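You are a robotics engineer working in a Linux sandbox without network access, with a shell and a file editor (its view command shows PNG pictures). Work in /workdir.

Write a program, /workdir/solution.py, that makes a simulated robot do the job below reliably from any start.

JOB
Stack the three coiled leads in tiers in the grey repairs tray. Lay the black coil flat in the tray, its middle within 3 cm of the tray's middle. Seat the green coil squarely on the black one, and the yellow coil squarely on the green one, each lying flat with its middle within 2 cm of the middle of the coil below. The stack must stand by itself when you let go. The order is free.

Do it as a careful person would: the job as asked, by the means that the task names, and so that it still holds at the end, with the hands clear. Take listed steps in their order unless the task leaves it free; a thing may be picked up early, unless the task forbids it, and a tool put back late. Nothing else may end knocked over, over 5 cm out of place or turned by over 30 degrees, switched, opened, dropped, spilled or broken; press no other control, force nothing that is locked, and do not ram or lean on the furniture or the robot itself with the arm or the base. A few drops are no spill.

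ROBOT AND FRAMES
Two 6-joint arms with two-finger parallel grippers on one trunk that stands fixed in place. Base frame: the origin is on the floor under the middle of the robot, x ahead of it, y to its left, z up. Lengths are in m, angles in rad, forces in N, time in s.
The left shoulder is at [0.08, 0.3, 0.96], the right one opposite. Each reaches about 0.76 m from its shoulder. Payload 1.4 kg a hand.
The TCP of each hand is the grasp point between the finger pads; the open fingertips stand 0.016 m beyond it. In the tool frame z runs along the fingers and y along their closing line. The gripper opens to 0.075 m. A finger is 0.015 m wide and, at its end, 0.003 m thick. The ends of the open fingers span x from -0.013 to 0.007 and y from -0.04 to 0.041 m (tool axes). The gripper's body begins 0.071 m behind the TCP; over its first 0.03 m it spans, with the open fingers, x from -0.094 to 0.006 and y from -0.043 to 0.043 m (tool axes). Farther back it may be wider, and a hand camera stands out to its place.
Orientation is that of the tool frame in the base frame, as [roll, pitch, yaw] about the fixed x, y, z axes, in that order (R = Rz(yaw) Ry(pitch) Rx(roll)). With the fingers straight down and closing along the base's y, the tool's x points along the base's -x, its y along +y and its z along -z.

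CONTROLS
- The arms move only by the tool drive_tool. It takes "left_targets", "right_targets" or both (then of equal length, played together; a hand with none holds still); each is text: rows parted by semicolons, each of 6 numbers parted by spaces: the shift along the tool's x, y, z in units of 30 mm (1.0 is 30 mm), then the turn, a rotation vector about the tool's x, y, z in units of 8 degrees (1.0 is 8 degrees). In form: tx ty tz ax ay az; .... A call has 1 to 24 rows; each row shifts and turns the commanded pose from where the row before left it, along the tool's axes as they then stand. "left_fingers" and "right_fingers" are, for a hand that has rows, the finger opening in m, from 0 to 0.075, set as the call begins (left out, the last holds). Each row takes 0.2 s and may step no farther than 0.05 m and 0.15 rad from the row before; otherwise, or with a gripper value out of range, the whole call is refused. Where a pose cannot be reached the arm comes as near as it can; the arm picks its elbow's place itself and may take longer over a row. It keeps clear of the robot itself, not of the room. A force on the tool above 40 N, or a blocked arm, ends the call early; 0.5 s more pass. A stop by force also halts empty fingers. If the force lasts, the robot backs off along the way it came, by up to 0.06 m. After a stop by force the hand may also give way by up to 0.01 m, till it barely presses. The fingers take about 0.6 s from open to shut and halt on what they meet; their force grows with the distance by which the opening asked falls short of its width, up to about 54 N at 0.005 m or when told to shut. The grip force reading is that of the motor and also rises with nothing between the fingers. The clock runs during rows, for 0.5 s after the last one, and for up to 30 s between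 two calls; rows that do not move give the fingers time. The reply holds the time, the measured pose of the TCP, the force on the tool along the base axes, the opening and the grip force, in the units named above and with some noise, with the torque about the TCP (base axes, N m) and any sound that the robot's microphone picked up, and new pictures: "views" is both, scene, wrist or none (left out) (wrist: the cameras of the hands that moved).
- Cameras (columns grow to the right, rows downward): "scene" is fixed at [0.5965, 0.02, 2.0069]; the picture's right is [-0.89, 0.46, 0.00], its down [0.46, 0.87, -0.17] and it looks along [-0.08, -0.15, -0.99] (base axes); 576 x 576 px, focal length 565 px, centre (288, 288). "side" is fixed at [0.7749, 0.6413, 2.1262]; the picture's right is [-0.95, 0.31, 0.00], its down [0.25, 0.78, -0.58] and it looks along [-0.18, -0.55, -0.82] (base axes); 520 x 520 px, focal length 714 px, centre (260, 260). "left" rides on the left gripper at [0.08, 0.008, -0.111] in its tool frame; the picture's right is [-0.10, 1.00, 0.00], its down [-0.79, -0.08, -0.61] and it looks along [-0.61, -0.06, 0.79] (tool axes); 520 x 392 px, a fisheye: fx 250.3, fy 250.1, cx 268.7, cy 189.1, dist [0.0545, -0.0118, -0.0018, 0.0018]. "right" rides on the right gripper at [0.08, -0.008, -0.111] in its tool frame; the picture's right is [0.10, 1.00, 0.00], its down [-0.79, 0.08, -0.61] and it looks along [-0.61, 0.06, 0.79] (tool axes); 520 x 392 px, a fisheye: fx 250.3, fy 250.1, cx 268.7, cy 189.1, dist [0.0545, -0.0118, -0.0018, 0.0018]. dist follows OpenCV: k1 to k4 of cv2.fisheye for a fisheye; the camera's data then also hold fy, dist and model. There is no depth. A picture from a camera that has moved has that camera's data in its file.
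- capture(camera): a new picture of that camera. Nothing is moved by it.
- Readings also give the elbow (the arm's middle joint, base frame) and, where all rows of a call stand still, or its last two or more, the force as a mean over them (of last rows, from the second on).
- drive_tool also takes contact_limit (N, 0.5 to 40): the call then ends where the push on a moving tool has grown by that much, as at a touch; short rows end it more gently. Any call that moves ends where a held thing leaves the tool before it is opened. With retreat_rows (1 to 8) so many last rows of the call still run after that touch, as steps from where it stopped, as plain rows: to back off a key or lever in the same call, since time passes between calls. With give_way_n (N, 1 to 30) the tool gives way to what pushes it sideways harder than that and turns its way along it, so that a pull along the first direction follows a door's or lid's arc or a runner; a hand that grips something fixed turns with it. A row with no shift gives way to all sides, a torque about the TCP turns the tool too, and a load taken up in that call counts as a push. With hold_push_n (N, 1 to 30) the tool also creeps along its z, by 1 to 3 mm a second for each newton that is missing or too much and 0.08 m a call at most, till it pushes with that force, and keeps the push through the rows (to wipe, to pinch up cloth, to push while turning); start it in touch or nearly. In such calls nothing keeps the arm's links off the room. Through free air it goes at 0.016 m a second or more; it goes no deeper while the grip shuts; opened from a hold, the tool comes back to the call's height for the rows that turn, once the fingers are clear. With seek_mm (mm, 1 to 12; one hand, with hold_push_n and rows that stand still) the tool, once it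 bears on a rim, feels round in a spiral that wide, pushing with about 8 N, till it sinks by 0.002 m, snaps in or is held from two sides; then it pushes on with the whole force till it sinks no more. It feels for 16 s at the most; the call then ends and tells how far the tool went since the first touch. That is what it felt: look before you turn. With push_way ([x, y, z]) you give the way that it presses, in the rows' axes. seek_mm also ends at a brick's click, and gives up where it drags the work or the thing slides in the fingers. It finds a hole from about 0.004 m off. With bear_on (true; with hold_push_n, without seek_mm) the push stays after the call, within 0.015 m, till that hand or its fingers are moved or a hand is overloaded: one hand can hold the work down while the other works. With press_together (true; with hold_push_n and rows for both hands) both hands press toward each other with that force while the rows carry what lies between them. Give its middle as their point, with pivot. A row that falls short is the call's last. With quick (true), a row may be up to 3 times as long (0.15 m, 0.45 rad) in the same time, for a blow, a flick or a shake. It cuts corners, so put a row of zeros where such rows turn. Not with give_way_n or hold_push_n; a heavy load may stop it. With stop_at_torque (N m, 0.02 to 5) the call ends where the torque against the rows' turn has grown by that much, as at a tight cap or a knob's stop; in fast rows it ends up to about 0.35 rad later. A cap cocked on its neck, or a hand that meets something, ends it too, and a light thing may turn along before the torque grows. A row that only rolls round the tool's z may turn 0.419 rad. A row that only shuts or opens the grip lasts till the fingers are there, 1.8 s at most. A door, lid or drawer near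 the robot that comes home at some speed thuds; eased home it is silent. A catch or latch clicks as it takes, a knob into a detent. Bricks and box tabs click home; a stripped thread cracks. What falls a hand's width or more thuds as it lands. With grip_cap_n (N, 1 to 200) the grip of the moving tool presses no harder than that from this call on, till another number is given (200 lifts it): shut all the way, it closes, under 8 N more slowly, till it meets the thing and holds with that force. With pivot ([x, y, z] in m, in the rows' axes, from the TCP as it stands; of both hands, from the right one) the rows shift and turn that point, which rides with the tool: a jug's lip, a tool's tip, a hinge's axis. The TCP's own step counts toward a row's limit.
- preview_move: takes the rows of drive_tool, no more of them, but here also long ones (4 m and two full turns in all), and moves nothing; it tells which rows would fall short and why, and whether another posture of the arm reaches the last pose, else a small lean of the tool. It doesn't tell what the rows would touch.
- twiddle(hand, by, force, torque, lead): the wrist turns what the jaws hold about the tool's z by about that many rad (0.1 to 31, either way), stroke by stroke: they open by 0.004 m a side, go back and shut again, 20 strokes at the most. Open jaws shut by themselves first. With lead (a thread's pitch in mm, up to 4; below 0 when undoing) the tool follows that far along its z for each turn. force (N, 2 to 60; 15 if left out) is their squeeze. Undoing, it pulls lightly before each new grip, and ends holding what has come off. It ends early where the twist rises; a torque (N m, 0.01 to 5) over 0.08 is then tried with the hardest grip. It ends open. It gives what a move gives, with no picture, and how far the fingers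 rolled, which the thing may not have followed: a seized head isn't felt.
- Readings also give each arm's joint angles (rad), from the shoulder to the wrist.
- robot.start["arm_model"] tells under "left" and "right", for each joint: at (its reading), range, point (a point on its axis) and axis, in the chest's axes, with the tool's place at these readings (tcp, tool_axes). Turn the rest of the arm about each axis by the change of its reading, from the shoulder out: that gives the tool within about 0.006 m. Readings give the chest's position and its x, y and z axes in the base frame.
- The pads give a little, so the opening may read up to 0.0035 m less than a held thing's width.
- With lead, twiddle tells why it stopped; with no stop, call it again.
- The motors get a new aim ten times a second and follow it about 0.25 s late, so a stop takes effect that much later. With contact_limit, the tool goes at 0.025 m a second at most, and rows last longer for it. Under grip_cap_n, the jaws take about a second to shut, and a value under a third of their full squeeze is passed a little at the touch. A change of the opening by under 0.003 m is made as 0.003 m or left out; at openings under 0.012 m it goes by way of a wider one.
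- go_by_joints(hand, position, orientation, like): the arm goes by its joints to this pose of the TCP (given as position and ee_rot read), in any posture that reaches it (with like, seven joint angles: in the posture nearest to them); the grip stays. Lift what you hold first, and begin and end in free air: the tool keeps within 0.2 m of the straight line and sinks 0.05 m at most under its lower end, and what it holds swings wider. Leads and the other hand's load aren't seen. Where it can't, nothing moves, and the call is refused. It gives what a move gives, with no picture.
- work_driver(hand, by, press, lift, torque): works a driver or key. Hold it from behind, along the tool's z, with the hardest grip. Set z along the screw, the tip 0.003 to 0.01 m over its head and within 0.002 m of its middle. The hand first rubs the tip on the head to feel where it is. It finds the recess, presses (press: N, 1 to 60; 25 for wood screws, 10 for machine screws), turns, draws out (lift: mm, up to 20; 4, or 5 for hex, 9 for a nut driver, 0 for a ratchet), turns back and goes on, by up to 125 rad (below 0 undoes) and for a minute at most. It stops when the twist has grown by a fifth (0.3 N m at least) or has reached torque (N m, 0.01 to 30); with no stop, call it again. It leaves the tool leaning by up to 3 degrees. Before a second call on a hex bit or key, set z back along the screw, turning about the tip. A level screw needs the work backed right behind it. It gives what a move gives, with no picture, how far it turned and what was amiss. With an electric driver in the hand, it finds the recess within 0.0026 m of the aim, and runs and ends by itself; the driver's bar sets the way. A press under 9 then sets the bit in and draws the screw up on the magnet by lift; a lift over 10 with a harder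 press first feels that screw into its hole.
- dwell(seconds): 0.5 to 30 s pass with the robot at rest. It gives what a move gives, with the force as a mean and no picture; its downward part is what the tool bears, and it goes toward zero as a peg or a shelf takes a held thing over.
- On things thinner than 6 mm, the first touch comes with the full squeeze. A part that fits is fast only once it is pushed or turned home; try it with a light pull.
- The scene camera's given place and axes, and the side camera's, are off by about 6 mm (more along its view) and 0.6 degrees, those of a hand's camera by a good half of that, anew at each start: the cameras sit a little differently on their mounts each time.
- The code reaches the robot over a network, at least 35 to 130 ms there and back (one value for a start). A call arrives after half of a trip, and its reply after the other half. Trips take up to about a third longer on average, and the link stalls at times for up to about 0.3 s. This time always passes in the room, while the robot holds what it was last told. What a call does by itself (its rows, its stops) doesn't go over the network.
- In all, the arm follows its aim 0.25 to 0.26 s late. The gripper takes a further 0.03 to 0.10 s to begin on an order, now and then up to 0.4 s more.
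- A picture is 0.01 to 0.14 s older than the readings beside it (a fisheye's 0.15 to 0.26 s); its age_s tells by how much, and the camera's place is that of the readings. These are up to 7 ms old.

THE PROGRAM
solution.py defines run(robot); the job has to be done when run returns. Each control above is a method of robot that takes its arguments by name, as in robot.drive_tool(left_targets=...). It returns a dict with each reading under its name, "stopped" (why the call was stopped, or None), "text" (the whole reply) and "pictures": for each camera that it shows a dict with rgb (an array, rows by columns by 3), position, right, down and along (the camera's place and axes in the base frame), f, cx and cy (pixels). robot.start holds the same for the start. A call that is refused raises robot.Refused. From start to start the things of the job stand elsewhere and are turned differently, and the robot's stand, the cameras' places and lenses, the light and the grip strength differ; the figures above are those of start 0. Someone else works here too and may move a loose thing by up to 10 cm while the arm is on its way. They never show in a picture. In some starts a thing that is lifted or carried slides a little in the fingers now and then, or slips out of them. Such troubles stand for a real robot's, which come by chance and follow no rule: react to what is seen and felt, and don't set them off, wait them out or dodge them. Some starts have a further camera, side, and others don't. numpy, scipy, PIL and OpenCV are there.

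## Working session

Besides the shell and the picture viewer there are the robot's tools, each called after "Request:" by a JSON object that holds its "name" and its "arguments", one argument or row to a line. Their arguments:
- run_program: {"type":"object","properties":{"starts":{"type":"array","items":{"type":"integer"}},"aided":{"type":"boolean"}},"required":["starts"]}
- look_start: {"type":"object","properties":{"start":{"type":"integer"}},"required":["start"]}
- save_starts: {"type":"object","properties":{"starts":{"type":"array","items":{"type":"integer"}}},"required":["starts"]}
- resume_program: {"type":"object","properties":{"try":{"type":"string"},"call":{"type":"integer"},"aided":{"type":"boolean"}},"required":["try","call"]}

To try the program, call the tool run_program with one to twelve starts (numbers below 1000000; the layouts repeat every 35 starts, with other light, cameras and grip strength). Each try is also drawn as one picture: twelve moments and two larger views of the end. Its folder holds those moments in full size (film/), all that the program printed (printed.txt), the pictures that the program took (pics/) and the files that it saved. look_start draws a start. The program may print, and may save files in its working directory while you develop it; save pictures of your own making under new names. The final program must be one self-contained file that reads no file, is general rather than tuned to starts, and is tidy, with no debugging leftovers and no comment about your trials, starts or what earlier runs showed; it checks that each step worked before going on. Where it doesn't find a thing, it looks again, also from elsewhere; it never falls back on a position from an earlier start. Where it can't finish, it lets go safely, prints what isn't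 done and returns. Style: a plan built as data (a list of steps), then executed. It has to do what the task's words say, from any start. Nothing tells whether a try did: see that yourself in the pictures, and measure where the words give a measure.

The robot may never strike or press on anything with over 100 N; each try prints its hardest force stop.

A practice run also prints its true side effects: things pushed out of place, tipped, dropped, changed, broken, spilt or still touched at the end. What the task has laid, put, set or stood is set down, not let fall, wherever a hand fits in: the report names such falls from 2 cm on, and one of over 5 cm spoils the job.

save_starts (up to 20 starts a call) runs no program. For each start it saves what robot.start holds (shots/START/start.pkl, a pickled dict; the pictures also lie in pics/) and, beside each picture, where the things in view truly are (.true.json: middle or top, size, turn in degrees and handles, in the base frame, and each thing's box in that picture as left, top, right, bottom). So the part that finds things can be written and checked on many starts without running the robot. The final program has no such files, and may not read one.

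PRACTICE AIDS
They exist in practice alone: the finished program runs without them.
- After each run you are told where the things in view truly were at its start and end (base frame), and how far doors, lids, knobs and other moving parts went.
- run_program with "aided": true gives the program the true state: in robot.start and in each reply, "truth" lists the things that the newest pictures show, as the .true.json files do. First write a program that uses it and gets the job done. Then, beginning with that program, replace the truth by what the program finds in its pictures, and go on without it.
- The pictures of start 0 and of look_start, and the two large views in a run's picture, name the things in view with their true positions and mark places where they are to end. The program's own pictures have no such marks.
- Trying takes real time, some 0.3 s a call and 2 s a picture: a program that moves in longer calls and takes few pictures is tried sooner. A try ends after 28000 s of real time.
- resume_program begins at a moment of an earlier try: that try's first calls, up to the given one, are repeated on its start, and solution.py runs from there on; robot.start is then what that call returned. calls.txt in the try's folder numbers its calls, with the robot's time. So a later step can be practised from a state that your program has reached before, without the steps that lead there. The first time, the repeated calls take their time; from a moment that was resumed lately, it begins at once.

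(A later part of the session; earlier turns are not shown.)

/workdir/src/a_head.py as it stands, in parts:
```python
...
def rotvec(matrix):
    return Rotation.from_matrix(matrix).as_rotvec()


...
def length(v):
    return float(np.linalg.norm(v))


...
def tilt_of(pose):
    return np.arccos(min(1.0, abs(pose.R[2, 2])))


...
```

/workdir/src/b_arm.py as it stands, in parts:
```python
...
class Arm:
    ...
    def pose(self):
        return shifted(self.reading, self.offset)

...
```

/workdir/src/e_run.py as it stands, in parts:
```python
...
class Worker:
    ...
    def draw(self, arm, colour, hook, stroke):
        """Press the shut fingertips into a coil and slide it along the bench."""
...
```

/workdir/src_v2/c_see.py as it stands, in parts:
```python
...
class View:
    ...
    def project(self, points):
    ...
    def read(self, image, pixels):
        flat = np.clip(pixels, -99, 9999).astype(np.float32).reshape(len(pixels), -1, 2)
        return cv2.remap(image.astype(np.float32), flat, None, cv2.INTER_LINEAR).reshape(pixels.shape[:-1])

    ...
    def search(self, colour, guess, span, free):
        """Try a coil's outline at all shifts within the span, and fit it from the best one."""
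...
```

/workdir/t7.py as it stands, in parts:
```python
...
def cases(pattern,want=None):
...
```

View /workdir/runs/017_start10/film.png

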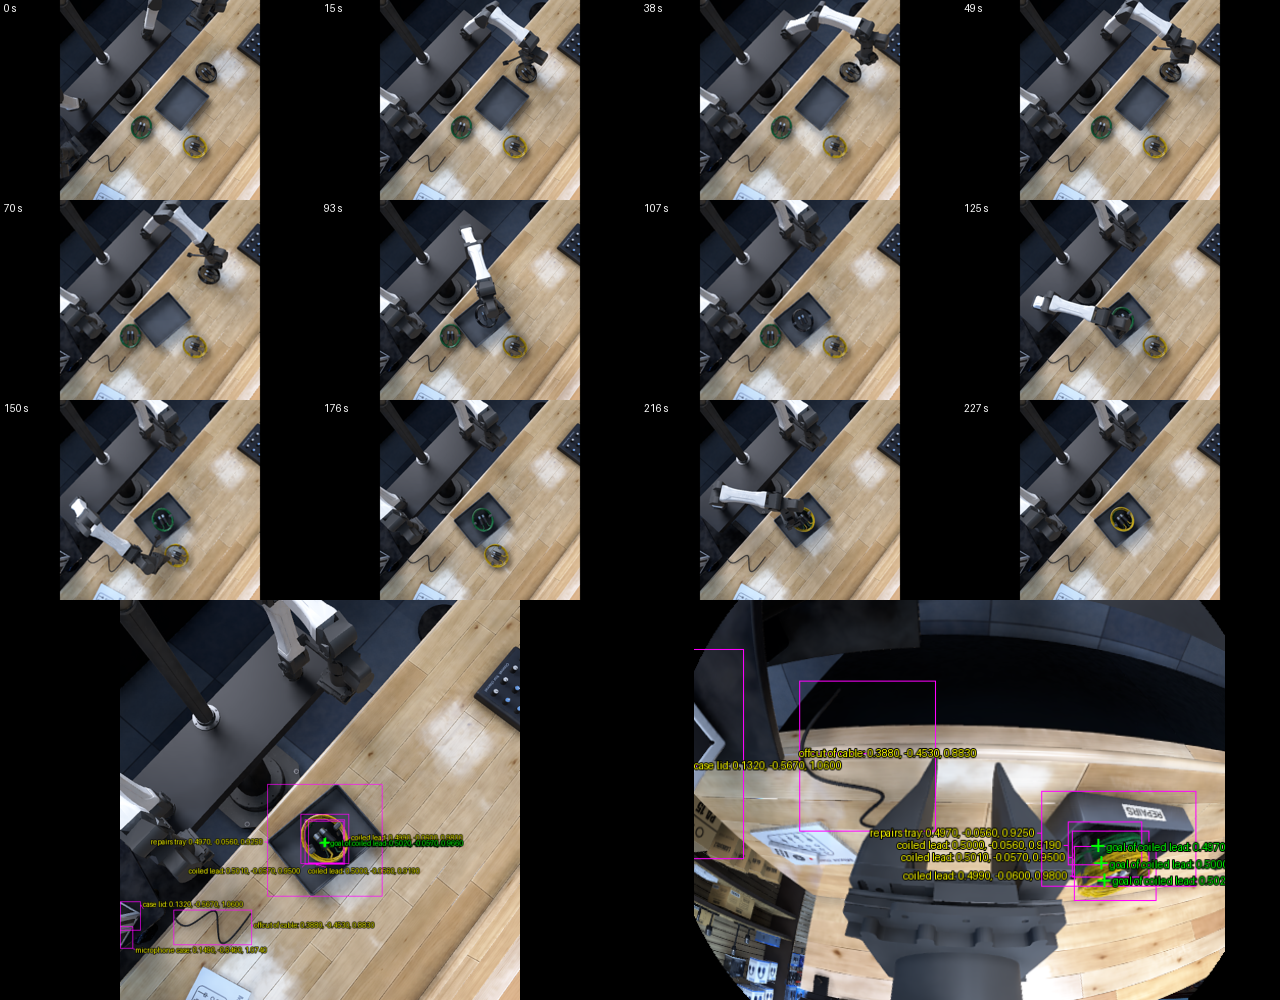

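```bash
cd /workdir; grep -v '^$' runs/017_start16/printed.txt | cut -c1-220 | head -48; echo; grep -v '^$' runs/017_start6/printed.txt | cut -c1-220 | head -42; echo;  grep -v '^$' runs/017_start28/printed.txt | cut -c1-220 | sed -n 16,40p
```

```text
SURVEY call 5 t8 tray [483 -110] T[494 -100 925] tilt 0 | black [454 218 915] t0 T[460 230 915] tilt 0 | green [436 -347 915] t0 T[447 -337 915] tilt 0 | yellow [737 -422 915] t0 T[747 -409 915] tilt 0
 TAKE left black angle 61 pitch 42 reach 0.382
    see@7 wrist black d [13 6 -3] [ 0.  5. -0.] q0.95 s1.00 
     go [505 252 968] err [-1 -1 -2] F [-5.2, -1.8, -2.1] w 0.042 
    see@9 wrist black d [1 -2 5] [-1.  4. -0.] q0.98 s0.95 
     go [505 252 923] err [0 0 2] F [-0.5, 0.7, 3.1] w 0.042 
   take -> True w 0.0164 err [-2 -1 2] read z 918 F [0.0, 0.7, 4.4]
 LAY left black tray
    see@15 wrist black d [12 -12 1] [-3. -0.  0.] q0.95 s0.73 
    see@16 scene black d [-7 -1 0] [-0. -1.  2.] q0.80 s0.72 [484 -124 999]T[492 -113 998] tilt 6
     go [514 -57 1000] err [2 0 3] F [3.6, -2.8, 1.4] w 0.0162 
    see@18 wrist black d [-1 0 2] [-10.   2.  -0.] q0.89 s0.72 
    see@19 scene black d [-1 -4 0] [-0. -0.  2.] q0.70 s0.70 [483 -114 996]T[491 -101 988] tilt 3
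     go [512 -57 1013] err [0 1 -13] F [-0.9, 2.0, -5.8] w 0.0162 
    see@21 wrist black d [3 -2 -8] [ 8. -3. -0.] q0.91 s0.77 
    see@22 scene black d [-1 6 0] [ 0. -0.  4.] q0.84 s0.63 [484 -104 976]T[492 -93 977] tilt 10
     go [508 -54 1022] err [1 0 -6] F [0.1, -0.1, -4.5] w 0.0162 
     go [512 -58 957] err [0 0 13] F [3.1, -1.0, 0.8] w 0.0162 
     go [512 -58 942] err [4 -1 26] F [-10.4, 7.2, -3.9] w 0.0162 
   PUT BACK w 0.0162
     go [516 -59 1028] err [0 1 18] F [2.2, -2.5, -0.6] w 0.0162 
     go [501 250 937] err [1 -1 2] F [3.6, 2.6, 3.2] w 0.0162 
     go [501 250 922] err [1 1 12] F [3.7, 3.9, 8.5] w 0.0162 
   release [454 218 915] tilt 0 reach 0.405 offset [-24 -3 6] high -8
     go [501 250 962] err [0 -1 -2] F [-0.5, 1.1, -2.3] w 0.0353 
   lay -> False
SURVEY call 33 t51 tray [483 -112] T[494 -102 925] tilt 0 | green [436 -347 915] t0 T[447 -337 915] tilt 0 | yellow [737 -422 915] t0 T[747 -409 915] tilt 0 | black [472 208 915] t0 T[478 220 915] tilt 0
 TAKE left black angle 61 pitch 42 reach 0.425
     go [517 250 968] err [1 0 9] F [5.7, 0.2, 3.0] w 0.0422 
    see@35 wrist black d [-10 5 2] [-1.  5. -0.] q0.96 s1.00 
     go [517 250 968] err [2 -1 -2] F [6.0, -0.5, 1.3] w 0.0422 
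    see@37 wrist black d [1 -2 5] [-1.  4. -0.] q1.01 s0.93 
     go [517 250 923] err [1 -1 15] F [0.5, 2.6, 9.3] w 0.0422 
   take -> False w 0.0422 err [3 0 15] read z 930 F [0.5, 2.6, 9.3]
SURVEY call 41 t64 tray [483 -112] T[494 -102 925] tilt 0 | green [436 -347 915] t0 T[447 -337 915] tilt 0 | yellow [737 -422 915] t0 T[747 -409 915] tilt 0 | black [473 208 915] t0 T[480 221 915] tilt 0
 TAKE left black angle -25 pitch 35 reach 0.418
    see@43 wrist black d [-9 20 9] [-0.  3.  0.] q1.01 s0.90 
     go [515 170 968] err [0 1 1] F [4.8, -3.2, 1.9] w 0.0422 
    see@45 wrist black d [-2 2 0] [0. 3. 0.] q0.99 s0.95 
     go [515 170 923] err [1 0 1] F [3.2, -1.0, 1.8] w 0.0422 
   take -> True w 0.0164 err [0 -4 1] read z 920 F [-2.7, -1.1, 2.4]
 LAY left black tray
    see@52 wrist black d [-4 0 2] [ 1. 10. -0.] q0.72 s0.73 
    see@53 scene black d [-5 17 0] [-0. -0. -1.] q0.79 s0.65 [471 -93 997]T[481 -83 992] tilt 8
     go [433 -95 988] err [2 0 2] F [-1.5, 1.9, -2.3] w 0.0147 
    see@55 wrist black d [-2 3 11] [-11.   3.  -0.] q0.92 s0.70 
    see@56 scene black d [2 -5 0] [ 0. -0. -0.] q0.82 s0.73 [486 -114 1003]T[495 -101 989] tilt 13
     go [435 -96 978] err [-1 2 -2] F [-8.1, 7.2, -5.6] w 0.0149 

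SURVEY call 5 t7 tray [520 -48] T[520 -40 925] tilt 0 | black [480 277 915] t0 T[477 288 915] tilt 0 | green [450 -380 915] t0 T[451 -374 915] tilt 0 | yellow [749 -304 915] t0 T[751 -296 915] tilt 0
 TAKE left black angle -155 pitch 42 reach 0.400
    see@7 wrist black d [1 17 -4] [ 1. -2.  0.] q0.98 s0.85 
     go [529 307 968] err [0 0 2] F [-6.1, -3.2, -2.1] w 0.042 
    see@9 wrist black d [0 -1 -3] [ 1. -1.  0.] q0.95 s1.00 
     go [529 307 923] err [1 -1 15] F [5.0, 5.6, 9.6] w 0.042 
   take -> False w 0.042 err [2 0 15] read z 934 F [5.0, 5.6, 9.6]
SURVEY call 13 t21 tray [520 -48] T[520 -40 925] tilt 0 | black [480 277 915] t0 T[477 288 915] tilt 0 | green [450 -380 915] t0 T[451 -374 915] tilt 0 | yellow [749 -304 915] t0 T[751 -296 915] tilt 0
 TAKE left black angle -25 pitch 42 reach 0.400
    see@15 wrist black d [-6 -12 2] [-0. -0.  0.] q0.99 s0.80 
     go [426 296 968] err [0 -1 0] F [2.0, -1.1, 1.0] w 0.042 
    see@17 wrist black d [1 0 0] [-1. -0.  0.] q0.99 s0.97 
     go [426 296 923] err [0 0 0] F [0.3, 0.2, 2.3] w 0.042 
   take -> True w 0.016 err [0 1 0] read z 921 F [-1.4, -0.2, 0.8]
 LAY left black tray
    see@23 wrist black d [2 1 -4] [-1.  0.  0.] q0.95 s0.78 
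    see@24 scene black d [-5 4 0] [0. 0. 1.] q0.85 s0.63 [516 -43 992]T[515 -37 988] tilt 1
     go [510 7 1002] err [0 1 -4] F [-6.7, 6.2, -5.0] w 0.016 
    see@26 wrist black d [-2 0 2] [-0.  1.  0.] q0.94 s0.78 
    see@27 scene black d [2 0 0] [ 0. -0.  1.] q0.86 s0.65 [520 -46 988]T[519 -41 984] tilt 1
     go [512 7 941] err [1 -1 -2] F [5.6, -4.9, -1.2] w 0.016 
     go [512 7 926] err [2 -2 7] F [2.6, -2.8, 1.2] w 0.016 
   release [520 -48 919] tilt 0 reach 0.555 offset [2 0 3] high 4
     go [514 5 972] err [2 -1 2] F [-5.5, 4.8, -2.5] w 0.0348 
   lay -> True
SURVEY call 33 t53 tray [521 -48] T[521 -41 925] tilt 0 | green [450 -380 915] t0 T[451 -374 915] tilt 0 | yellow [749 -304 915] t0 T[751 -296 915] tilt 0 | black [521 -50 919] t0 T[520 -43 919] tilt 0
 TAKE right green angle 104 pitch 35 reach 0.378
    see@35 wrist green d [6 -6 4] [-2. -1. -0.] q0.95 s0.93 
     go [509 -358 968] err [1 0 4] F [-4.7, -0.4, -1.5] w 0.042 
    see@37 wrist green d [0 -3 -1] [-1.  0.  0.] q0.94 s0.85 
     go [509 -358 923] err [1 0 16] F [2.7, 2.2, 9.9] w 0.042 
   take -> False w 0.042 err [3 1 16] read z 942 F [2.7, 2.2, 9.9]
SURVEY call 41 t67 tray [521 -48] T[521 -41 925] tilt 0 | green [450 -381 915] t0 T[452 -374 915] tilt 0 | yellow [749 -304 915] t0 T[751 -296 915] tilt 0 | black [521 -50 919] t0 T[520 -43 919] tilt 0
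 TAKE right green angle 37 pitch 35 reach 0.386
    see@43 wrist green d [9 14 -7] [-1. -2.  0.] q0.95 s0.95 
     go [491 -423 968] err [1 0 0] F [0.1, -0.7, 1.3] w 0.042 
    see@45 wrist green d [0 2 -3] [-1. -3.  0.] q0.98 s0.95 
     go [491 -423 923] err [-1 1 2] F [-1.2, -0.4, 0.2] w 0.042 
   take -> True w 0.0192 err [1 -2 0] read z 922 F [-1.0, -0.1, 1.0]
 LAY right green black
    see@51 wrist green d [13 -3 4] [ 2. -1. -0.] q1.00 s0.72 
    see@52 scene green d [5 2 0] [ 0.  0. -4.] q0.86 s0.70 [539 -50 1000]T[538 -44 993] tilt 3

SURVEY call 22 t34 tray [532 150] T[522 140 925] tilt 0 | green [419 -131 915] t0 T[411 -136 915] tilt 0 | yellow [691 -225 915] t0 T[679 -230 915] tilt 0 | black [533 153 919] t0 T[523 147 919] tilt 0
 TAKE left green angle 76 pitch 42 reach 0.541
    see@24 wrist green d [-15 -5 4] [-6.  2.  0.] q0.96 s0.73 
     go [375 -176 968] err [0 1 1] F [1.0, 0.3, -2.3] w 0.0419 
    see@26 wrist green d [-2 -1 -7] [-7.  1.  0.] q0.96 s0.78 
     go [375 -176 923] err [0 -2 1] F [0.9, -0.2, 2.4] w 0.0419 
   take -> True w 0.0221 err [-1 -3 2] read z 944 F [1.5, -1.8, 2.0]
 LAY left green black
    see@32 wrist green d [-5 2 -5] [-1. -3. -0.] q0.94 s0.87 
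    see@33 scene green d [-25 -25 0] [0. 0. 0.] q0.00 s0.20 [503 132 982]T[512 147 998] tilt 3
     go [531 91 1005] err [-1 0 0] F [-6.4, 3.5, -5.6] w 0.0221 
    see@35 wrist green d [1 0 0] [-1. -3. -0.] q0.94 s0.87 
    see@36 scene green d [-25 -25 0] [0. 0. 0.] q0.00 s0.22 [508 128 989]T[517 143 1006] tilt 3
     go [531 90 976] err [0 0 0] F [4.6, -1.4, -0.4] w 0.0221 
     go [531 90 961] err [-6 1 -9] F [1.7, -0.8, 0.2] w 0.0221 
     go [531 90 951] err [-4 0 -1] F [0.7, 0.4, 3.5] w 0.0221 
   release [533 153 949] tilt 0 reach 0.454 offset [26 12 -19] high -14
     go [530 89 991] err [1 -1 3] F [-1.5, 1.0, -1.5] w 0.0352 
   lay -> True
SURVEY call 43 t66 tray [534 149] T[524 139 925] tilt 0 | yellow [691 -225 915] t0 T[679 -230 915] tilt 0 | black [533 153 919] t0 T[525 146 919] tilt 0 | green [522 153 949] t0 T[513 145 950] tilt 0
 TAKE right yellow angle -139 pitch 47 reach 0.615
    see@45 wrist yellow d [-14 -8 3] [-4.  4. -0.] q0.94 s0.73 
     go [676 -167 968] err [2 1 -1] F [10.2, 3.2, 2.7] w 0.0421 
    see@47 wrist yellow d [-1 -3 1] [-4.  2. -0.] q0.93 s1.00 
     go [676 -167 923] err [2 0 3] F [6.1, 1.9, 1.2] w 0.0421 
```

```bash
cd /workdir; cat lib.py t7.py tile.py; ls runs/017_start16 | head; ls v | tail -5
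```

```text
import pickle,json,time,sys
for f in ('a_head','b_arm','c_see','d_plan'):
    try: src=open(f'/workdir/src/{f}.py').read()
    except FileNotFoundError: continue
    exec(compile(src,f'/workdir/src/{f}.py','exec'))
np.set_printoptions(precision=4,suppress=True,linewidth=170)
def load(s): return pickle.load(open(f'/workdir/shots/{s}/start.pkl','rb'))
def truth(s):
    T=json.load(open(f'/workdir/shots/{s}/pics/000_scene.true.json'))['things']
    cs=[t for t in T if t['name']=='coiled lead'];tr=[t for t in T if t['name']=='repairs tray' and 'top' in t][0]
    d={c:Pose(np.array(t['centre']),turn(2,rad(t['yaw']))) for c,t in zip(COLOURS,cs)}
    d['tray']=Pose(np.array(tr['top'])+[0,0,.021],turn(2,rad(tr['yaw']+90)))
    return d
def wrap(a,m=360): return (a+m/2)%m-m/2
def draw(v,items,sc=2):
    im=cv2.resize(np.ascontiguousarray(v.picture['rgb'][...,::-1]),None,fx=sc,fy=sc,interpolation=cv2.INTER_CUBIC)
    m=cv2.resize(v.open,None,fx=sc,fy=sc,interpolation=cv2.INTER_NEAREST)<.5
    im[m]=im[m]*.7+np.array([70,0,70])*.9
    for kind,pose,col in items:
        _,px,_=v.silhouette(TRAY_OUTLINE if kind=='tray' else COIL_OUTLINE,pose)
        for q in px: cv2.circle(im,tuple(int(t) for t in (q+.5)*sc),1,col,-1)
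    return im
exec(open('lib.py').read())
import glob,os
def cases(pattern,want=None):
    for f in sorted(glob.glob(f'runs/{pattern}/log.pkl')):
        d=os.path.dirname(f)
        for e in pickle.load(open(f,'rb')):
            if e[0]!='search': continue
            _,n,pic,origin,m,c,g,a,r,q,tr=e[:11];wrist='dist' in pic
            if want and not want(wrist,c,n,d): continue
            if 'png' in pic: pic=dict(pic,rgb=cv2.imdecode(pic['png'],1))
            else:
                fs=[x for x in glob.glob(f'{d}/pics/*.png') if np.allclose(json.load(open(x[:-4]+'.json'))['position'],pic['position'],atol=1e-4)]
                pic=dict(pic,rgb=cv2.imread(sorted(fs)[0])[...,::-1].copy())
            v=View(pic,origin-pic['position']);m=np.unpackbits(m)[:v.open.size].reshape(v.open.shape)>0;m[:125]&=('010_' not in d);v.open[m]=0
            yield d,n,v,c,Pose(*g),a,Pose(*r),q,tr
if __name__=='__main__':
    ims=[]
    for d,n,v,c,g,a,r,q,tr in cases(sys.argv[1],lambda w,c,n,d:w and c in sys.argv[2]):
        f=v.search(c,g,*a);print(d,n,'old',((r.p-g.p)*1e3).round(),'%.2f'%q[0],'new',((f.pose.p-g.p)*1e3).round(),np.degrees(rotvec(f.pose.R@g.R.T)).round(),'q%.2f s%.2f'%f[1:])
        im=draw(v,[(c,f.pose,(0,0,255))],1)[:220];ims.append(im);ims.append(cv2.cvtColor((v.solid(c,1900)*255).astype(np.uint8),cv2.COLOR_GRAY2BGR)[:220])
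    ims=ims[:24]
    while len(ims)%4: ims.append(ims[0]*0)
    cv2.imwrite('v/t.png',np.vstack([np.hstack(ims[k:k+4]) for k in range(0,len(ims),4)]))
import sys,cv2,numpy as np
out,cols,sc=sys.argv[1],int(sys.argv[2]),float(sys.argv[3])
ims=[cv2.imread(f) for f in sys.argv[4:]]
H=max(i.shape[0] for i in ims);W=max(i.shape[1] for i in ims)
r=[]
for f,i in zip(sys.argv[4:],ims):
    i=cv2.copyMakeBorder(i,0,H-i.shape[0],0,W-i.shape[1],0);i=cv2.resize(i,None,fx=sc,fy=sc,interpolation=cv2.INTER_AREA if sc<1 else cv2.INTER_CUBIC)
    cv2.putText(i,f.split('/')[-1][:-4],(4,16),0,.5,(0,0,255),1);r.append(i)
while len(r)%cols:r.append(r[0]*0)
cv2.imwrite(out,np.vstack([np.hstack(r[k:k+cols]) for k in range(0,len(r),cols)]))
calls.txt
film
film.png
log.pkl
pics
printed.txt
solution.py
m_side_27.png
m_side_9.png
t.png
t2.png
z.png
```

```bash
cd /workdir; cat > t13.py <<'EOF'
exec(open('t7.py').read().split("if __name__")[0])
# usage: t13.py run:n,n,n run:n ... -> v/t.png
ims=[]
for arg in sys.argv[1:]:
    run,ns=arg.split(':');ns=[int(x) for x in ns.split(',')]
    for d,n,v,c,g,a,r,q,tr in cases(run,lambda w,c,n,d:n in ns):
        f=v.search(c,g,*a);print(d,n,'old',((r.p-g.p)*1e3).round(),'%.2f'%q[0],'new',((f.pose.p-g.p)*1e3).round(),np.degrees(rotvec(f.pose.R@g.R.T)).round(),'q%.2f s%.2f'%f[1:])
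        wrist='dist' in v.picture
        if not wrist: v.open[:]=np.maximum(v.open,0)
        rgb=v.picture['rgb'];v.picture=dict(v.picture,rgb=(255*(rgb/255.)**.65).astype(np.uint8))
        im=draw(v,[(c,f.pose,(0,0,255))],1 if wrist else 3)
        if not wrist:
            x,y=(v.project(g.p)*3).astype(int);im=cv2.copyMakeBorder(im,300,300,300,300,0)[y+300-150:y+300+150,x+300-260:x+300+260]
        im=np.ascontiguousarray(im[:300]);cv2.putText(im,'%s %d'%(run[4:],n),(4,16),0,.5,(0,255,255),1);ims.append(im)
while len(ims)%3: ims.append(ims[0]*0)
cv2.imwrite('v/t.png',np.vstack([np.hstack(ims[k:k+3]) for k in range(0,len(ims),3)]))
EOF
python t13.py 017_start16:9,15,18,21,52,55,37 017_start6:9,37 017_start10:35 017_start28:32,33
```

```text
runs/017_start16 9 old [ 1. -2.  5.] 0.98 new [ 1. -2.  5.] [-1.  4. -0.] q0.98 s0.95
runs/017_start16 15 old [ 12. -12.   1.] 0.95 new [ 12. -12.   1.] [-3. -0.  0.] q0.95 s0.73
runs/017_start16 18 old [-1.  0.  2.] 0.89 new [-1.  0.  2.] [-10.   2.  -0.] q0.89 s0.72
runs/017_start16 21 old [ 3. -2. -8.] 0.91 new [ 3. -2. -8.] [ 8. -3. -0.] q0.91 s0.77
runs/017_start16 37 old [ 1. -2.  5.] 1.01 new [ 1. -2.  5.] [-1.  4. -0.] q1.01 s0.93
runs/017_start16 52 old [-4. -0.  2.] 0.72 new [-4. -0.  2.] [ 1. 10. -0.] q0.72 s0.73
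runs/017_start16 55 old [-2.  3. 11.] 0.92 new [-2.  3. 11.] [-11.   3.  -0.] q0.92 s0.70
runs/017_start6 9 old [-0. -1. -3.] 0.95 new [-0. -1. -3.] [ 1. -1.  0.] q0.95 s1.00
runs/017_start6 37 old [ 0. -3. -1.] 0.94 new [ 0. -3. -1.] [-1.  0.  0.] q0.94 s0.85
runs/017_start10 35 old [  0.   6. -25.] 0.98 new [  0.   6. -25.] [18. -2.  0.] q0.98 s0.78
runs/017_start28 32 old [-5.  2. -5.] 0.94 new [-5.  2. -5.] [-1. -3. -0.] q0.94 s0.87
runs/017_start28 33 old [-25. -25.   0.] 0.00 new [-25. -25.   0.] [0. 0. 0.] q0.00 s0.20
```

View /workdir/v/t.png

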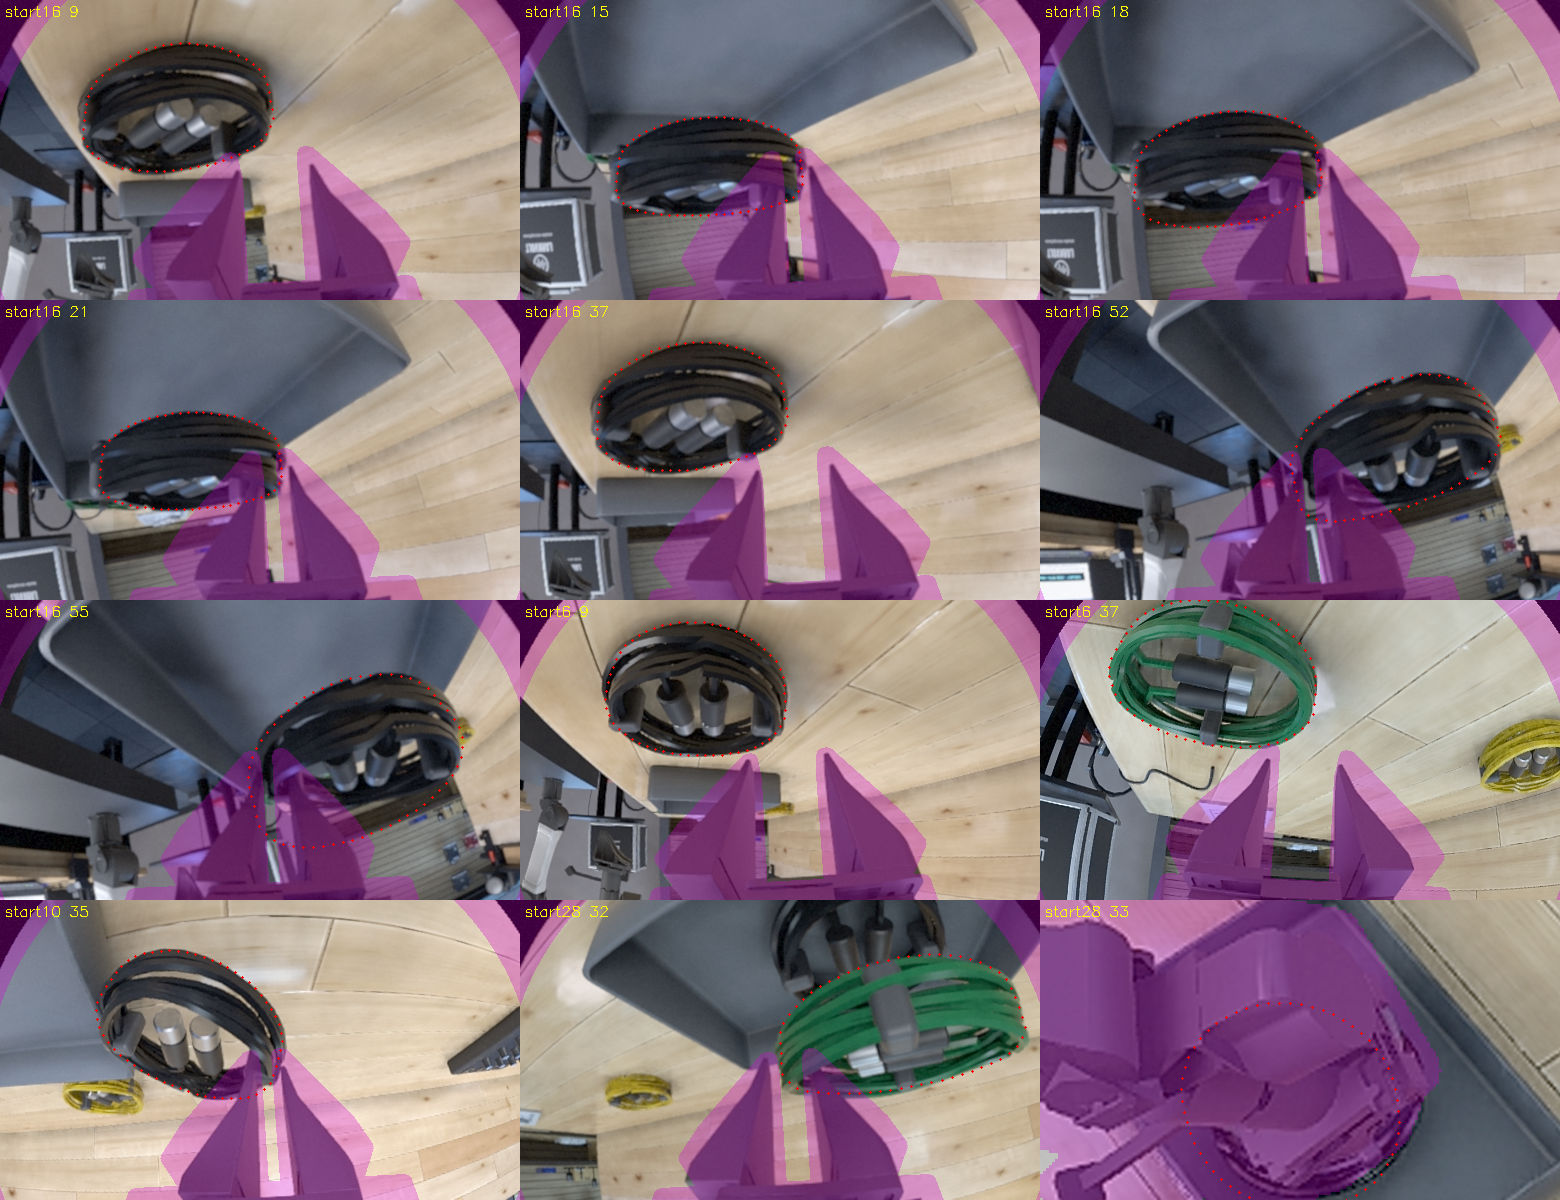

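```bash
cd /workdir; cat > t14.py <<'EOF'
exec(open('t7.py').read().split("if __name__")[0])
prev=None
for pat in ('011*','012*','013*','017*'):
  for d,n,v,c,g,a,r,q,tr in cases(pat):
    wrist='dist' in v.picture
    if wrist and a[1][3]>.2:
        free=v.search(c,g,*a);fix=v.search(c,g,a[0],(0.01,0.01,0.01,0.02,0.02,0.03))
        prev=(d,n,c,g,free,fix)
    elif not wrist and prev:
        d0,n0,c,g,free,fix=prev;prev=None
        ts=[t for t in tr or [] if t['name']=='coiled lead' and 'centre' in t]
        t=min(ts,key=lambda t:length(np.array(t['centre'])-g.p)) if ts else {}
        tip=np.degrees(length(free.pose.R[:,2]-g.R[:,2]))
        if tip>6 or abs(t.get('tilt',0)-np.degrees(tilt_of(g)))>7: print(d0[5:],n0,c,'tip %.0f'%tip,'qfree %.2f qfix %.2f'%(free.quality,fix.quality),'expected %.0f fitted %.0f true %s'%(np.degrees(tilt_of(g)),np.degrees(tilt_of(free.pose)),t.get('tilt')),'dfree',((free.pose.p-g.p)*1e3).round(),'dfix',((fix.pose.p-g.p)*1e3).round())
EOF
python t14.py
```

```text
013_start15 74 yellow tip 6 qfree 0.99 qfix 0.98 expected 0 fitted 6 true 2 dfree [-0.  0. -0.] dfix [-1. -0. -0.]
013_start18 131 yellow tip 9 qfree 1.00 qfix 0.75 expected 8 fitted 17 true 12 dfree [11. -5. -1.] dfix [-10.  19.   1.]
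013_start18 134 yellow tip 6 qfree 0.91 qfix 0.87 expected 6 fitted 2 true 9 dfree [ 16.  -5. -16.] dfix [ 22.  -7. -17.]
013_start23 50 green tip 6 qfree 1.03 qfix 1.04 expected 1 fitted 6 true 1 dfree [ 1. -3.  0.] dfix [ 2. -2.  1.]
013_start23 53 green tip 6 qfree 1.01 qfix 1.04 expected 0 fitted 6 true 1 dfree [ 0.  0. -0.] dfix [0. 2. 1.]
013_start27 77 yellow tip 9 qfree 0.91 qfix 0.86 expected 9 fitted 15 true 8 dfree [-3. 12. -3.] dfix [-1. 11. -5.]
013_start28 22 black tip 6 qfree 0.76 qfix 0.75 expected 1 fitted 6 true 1 dfree [-0.  4.  3.] dfix [1. 7. 2.]
013_start28 55 green tip 8 qfree 0.91 qfix 0.84 expected 0 fitted 8 true 4 dfree [-7.  3. -6.] dfix [-8.  3. -9.]
013_start28 58 green tip 8 qfree 0.91 qfix 0.82 expected 0 fitted 8 true 4 dfree [ 0. -0.  0.] dfix [ 0.  0. -3.]
013_start28 84 yellow tip 8 qfree 0.93 qfix 0.84 expected 0 fitted 8 true 2 dfree [ 3.  1. -1.] dfix [ 6.  5. -3.]
013_start28 87 yellow tip 8 qfree 0.94 qfix 0.88 expected 0 fitted 8 true 2 dfree [-0.  1.  0.] dfix [ 3.  4. -1.]
013_start8 15 black tip 9 qfree 0.81 qfix 0.80 expected 1 fitted 8 true 1 dfree [1. 2. 3.] dfix [5. 1. 4.]
013_start8 18 black tip 6 qfree 0.81 qfix 0.74 expected 0 fitted 6 true 9 dfree [ 4. -4. -1.] dfix [ 2. -5. -3.]
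013_start8 104 yellow tip 6 qfree 0.94 qfix 0.89 expected 4 fitted 10 true 3 dfree [ 1. -1. -1.] dfix [-3. -3. -0.]
017_start1 13 black tip 3 qfree 0.99 qfix 0.99 expected 1 fitted 3 true 9 dfree [-2.  1.  2.] dfix [-4.  2.  2.]
017_start1 16 black tip 3 qfree 0.98 qfix 1.00 expected 0 fitted 3 true 10 dfree [ 0. -1.  0.] dfix [-1.  0.  0.]
017_start1 64 yellow tip 6 qfree 1.01 qfix 0.92 expected 0 fitted 6 true 2 dfree [10.  0.  0.] dfix [10. -0. -2.]
017_start1 67 yellow tip 7 qfree 0.94 qfix 0.93 expected 0 fitted 7 true 2 dfree [ 0.  1. -0.] dfix [ 0.  0. -2.]
017_start10 35 black tip 18 qfree 0.98 qfix 0.79 expected 3 fitted 19 true 17 dfree [  0.   6. -25.] dfix [ 11.   1. -37.]
017_start10 58 black tip 6 qfree 0.98 qfix 0.92 expected 3 fitted 8 true 3 dfree [ 2.  0. -5.] dfix [ 1. -1. -7.]
017_start10 61 black tip 7 qfree 0.99 qfix 0.94 expected 2 fitted 7 true 3 dfree [-0.  0.  0.] dfix [-1. -0. -1.]
017_start16 18 black tip 10 qfree 0.89 qfix 0.68 expected 1 fitted 11 true 3 dfree [-1.  0.  2.] dfix [ 1.  0. -5.]
017_start16 21 black tip 8 qfree 0.91 qfix 0.74 expected 5 fitted 8 true 10 dfree [ 3. -2. -8.] dfix [  6. -18. -15.]
017_start16 52 black tip 10 qfree 0.72 qfix 0.64 expected 6 fitted 6 true 8 dfree [-4. -0.  2.] dfix [  3. -12.  -5.]
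017_start16 55 black tip 12 qfree 0.92 qfix 0.70 expected 0 fitted 12 true 13 dfree [-2.  3. 11.] dfix [-0.  0.  1.]
017_start16 58 black tip 16 qfree 0.88 qfix 0.62 expected 1 fitted 16 true 19 dfree [  7.  -8. -15.] dfix [  9. -14. -14.]
017_start6 82 yellow tip 7 qfree 0.93 qfix 0.90 expected 0 fitted 8 true 1 dfree [23. 18. -6.] dfix [13. 17. -2.]
017_start6 85 yellow tip 13 qfree 0.74 qfix 0.69 expected 0 fitted 13 true 1 dfree [ 14.   6. -23.] dfix [ 13.  10. -15.]
017_start6 88 yellow tip 3 qfree 0.75 qfix 0.75 expected 1 fitted 3 true 11 dfree [15.  1. -2.] dfix [11.  1. -2.]
017_start8 110 yellow tip 6 qfree 0.88 qfix 0.89 expected 3 fitted 9 true 3 dfree [ 2. -1. -1.] dfix [-1. -4. -0.]
```

```bash
cd /workdir; python t13.py 017_start6:82,85,88 013_start18:131,134 017_start16:58 017_start1:64,13 013_start8:15;  grep -v '^$' runs/017_start6/printed.txt | cut -c1-220 | tail -22
```

```text
runs/017_start6 82 old [23. 18. -6.] 0.93 new [23. 18. -6.] [-3. -7.  0.] q0.93 s0.80
runs/017_start6 85 old [ 14.   6. -23.] 0.74 new [ 14.   6. -23.] [-11.   7.  -0.] q0.74 s0.92
runs/017_start6 88 old [15.  1. -2.] 0.75 new [15.  1. -2.] [-0. -3. -0.] q0.75 s0.93
runs/013_start18 131 old [11. -5. -1.] 1.00 new [11. -5. -1.] [-5. -7.  0.] q1.00 s0.85
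runs/013_start18 134 old [ 16.  -5. -16.] 0.91 new [ 16.  -5. -16.] [ 1.  6. -0.] q0.91 s0.90
runs/017_start16 58 old [  7.  -8. -15.] 0.88 new [  7.  -8. -15.] [ 11. -12.  -0.] q0.88 s0.78
runs/017_start1 13 old [-2.  1.  2.] 0.99 new [-2.  1.  2.] [-3. -2. -0.] q0.99 s0.78
runs/017_start1 64 old [10.  0.  0.] 1.01 new [10.  0.  0.] [ 6. -2. -0.] q1.01 s0.73
runs/013_start8 15 old [1. 2. 3.] 0.81 new [1. 2. 3.] [1. 9. 0.] q0.81 s0.83
     go [587 -262 968] err [0 1 1] F [13.0, -1.7, 3.3] w 0.042 
    see@76 wrist yellow d [1 3 5] [-2. -4.  0.] q0.96 s0.95 
     go [587 -262 923] err [2 0 4] F [-0.2, 0.8, 1.6] w 0.042 
   take -> True w 0.016 err [1 0 4] read z 935 F [4.1, -0.8, 2.4]
 LAY right yellow green
    see@82 wrist yellow d [23 18 -6] [-3. -7.  0.] q0.93 s0.80 
    see@83 scene yellow d [-6 -6 0] [-0. -0.  4.] q0.92 s0.75 [536 -36 1003]T[535 -28 1004] tilt 1
     go [456 -24 1022] err [1 0 -5] F [-2.3, 0.2, -1.9] w 0.016 
    see@85 wrist yellow d [14 6 -23] [-11.   7.  -0.] q0.74 s0.92 
    see@86 scene yellow d [-15 -6 0] [-0.  0.  2.] q0.81 s0.78 [520 -51 976]T[520 -42 1000] tilt 1
     go [438 -38 1038] err [0 -1 -2] F [4.0, 2.3, -0.1] w 0.016 
    see@88 wrist yellow d [15 1 -2] [-0. -3. -0.] q0.75 s0.93 
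    see@89 scene yellow d [-17 -4 0] [ 0. -0.  2.] q0.95 s0.87 [518 -56 999]T[519 -48 1017] tilt 11
     go [423 -38 1027] err [-1 0 2] F [0.1, -1.2, 0.1] w 0.016 
     go [423 -38 1012] err [-2 -3 -4] F [-2.1, -0.3, 1.6] w 0.016 
     go [423 -38 1002] err [-2 -3 7] F [0.6, 1.5, 5.9] w 0.016 
   release [521 -51 979] tilt 0 reach 0.563 offset [-50 -32 -8] high -6
     go [424 -37 1052] err [2 1 6] F [-0.8, 0.5, -2.7] w 0.0352 
   lay -> True
SURVEY call 96 t154 tray [522 -48] T[522 -40 925] tilt 0 | black [521 -50 919] t0 T[521 -43 919] tilt 0 | green [521 -51 949] t0 T[521 -44 950] tilt 0 | yellow [523 -51 979] t0 T[522 -44 980] tilt 0
Done: black, green and yellow are stacked in the tray.
END calls 96 clock 154.0
```

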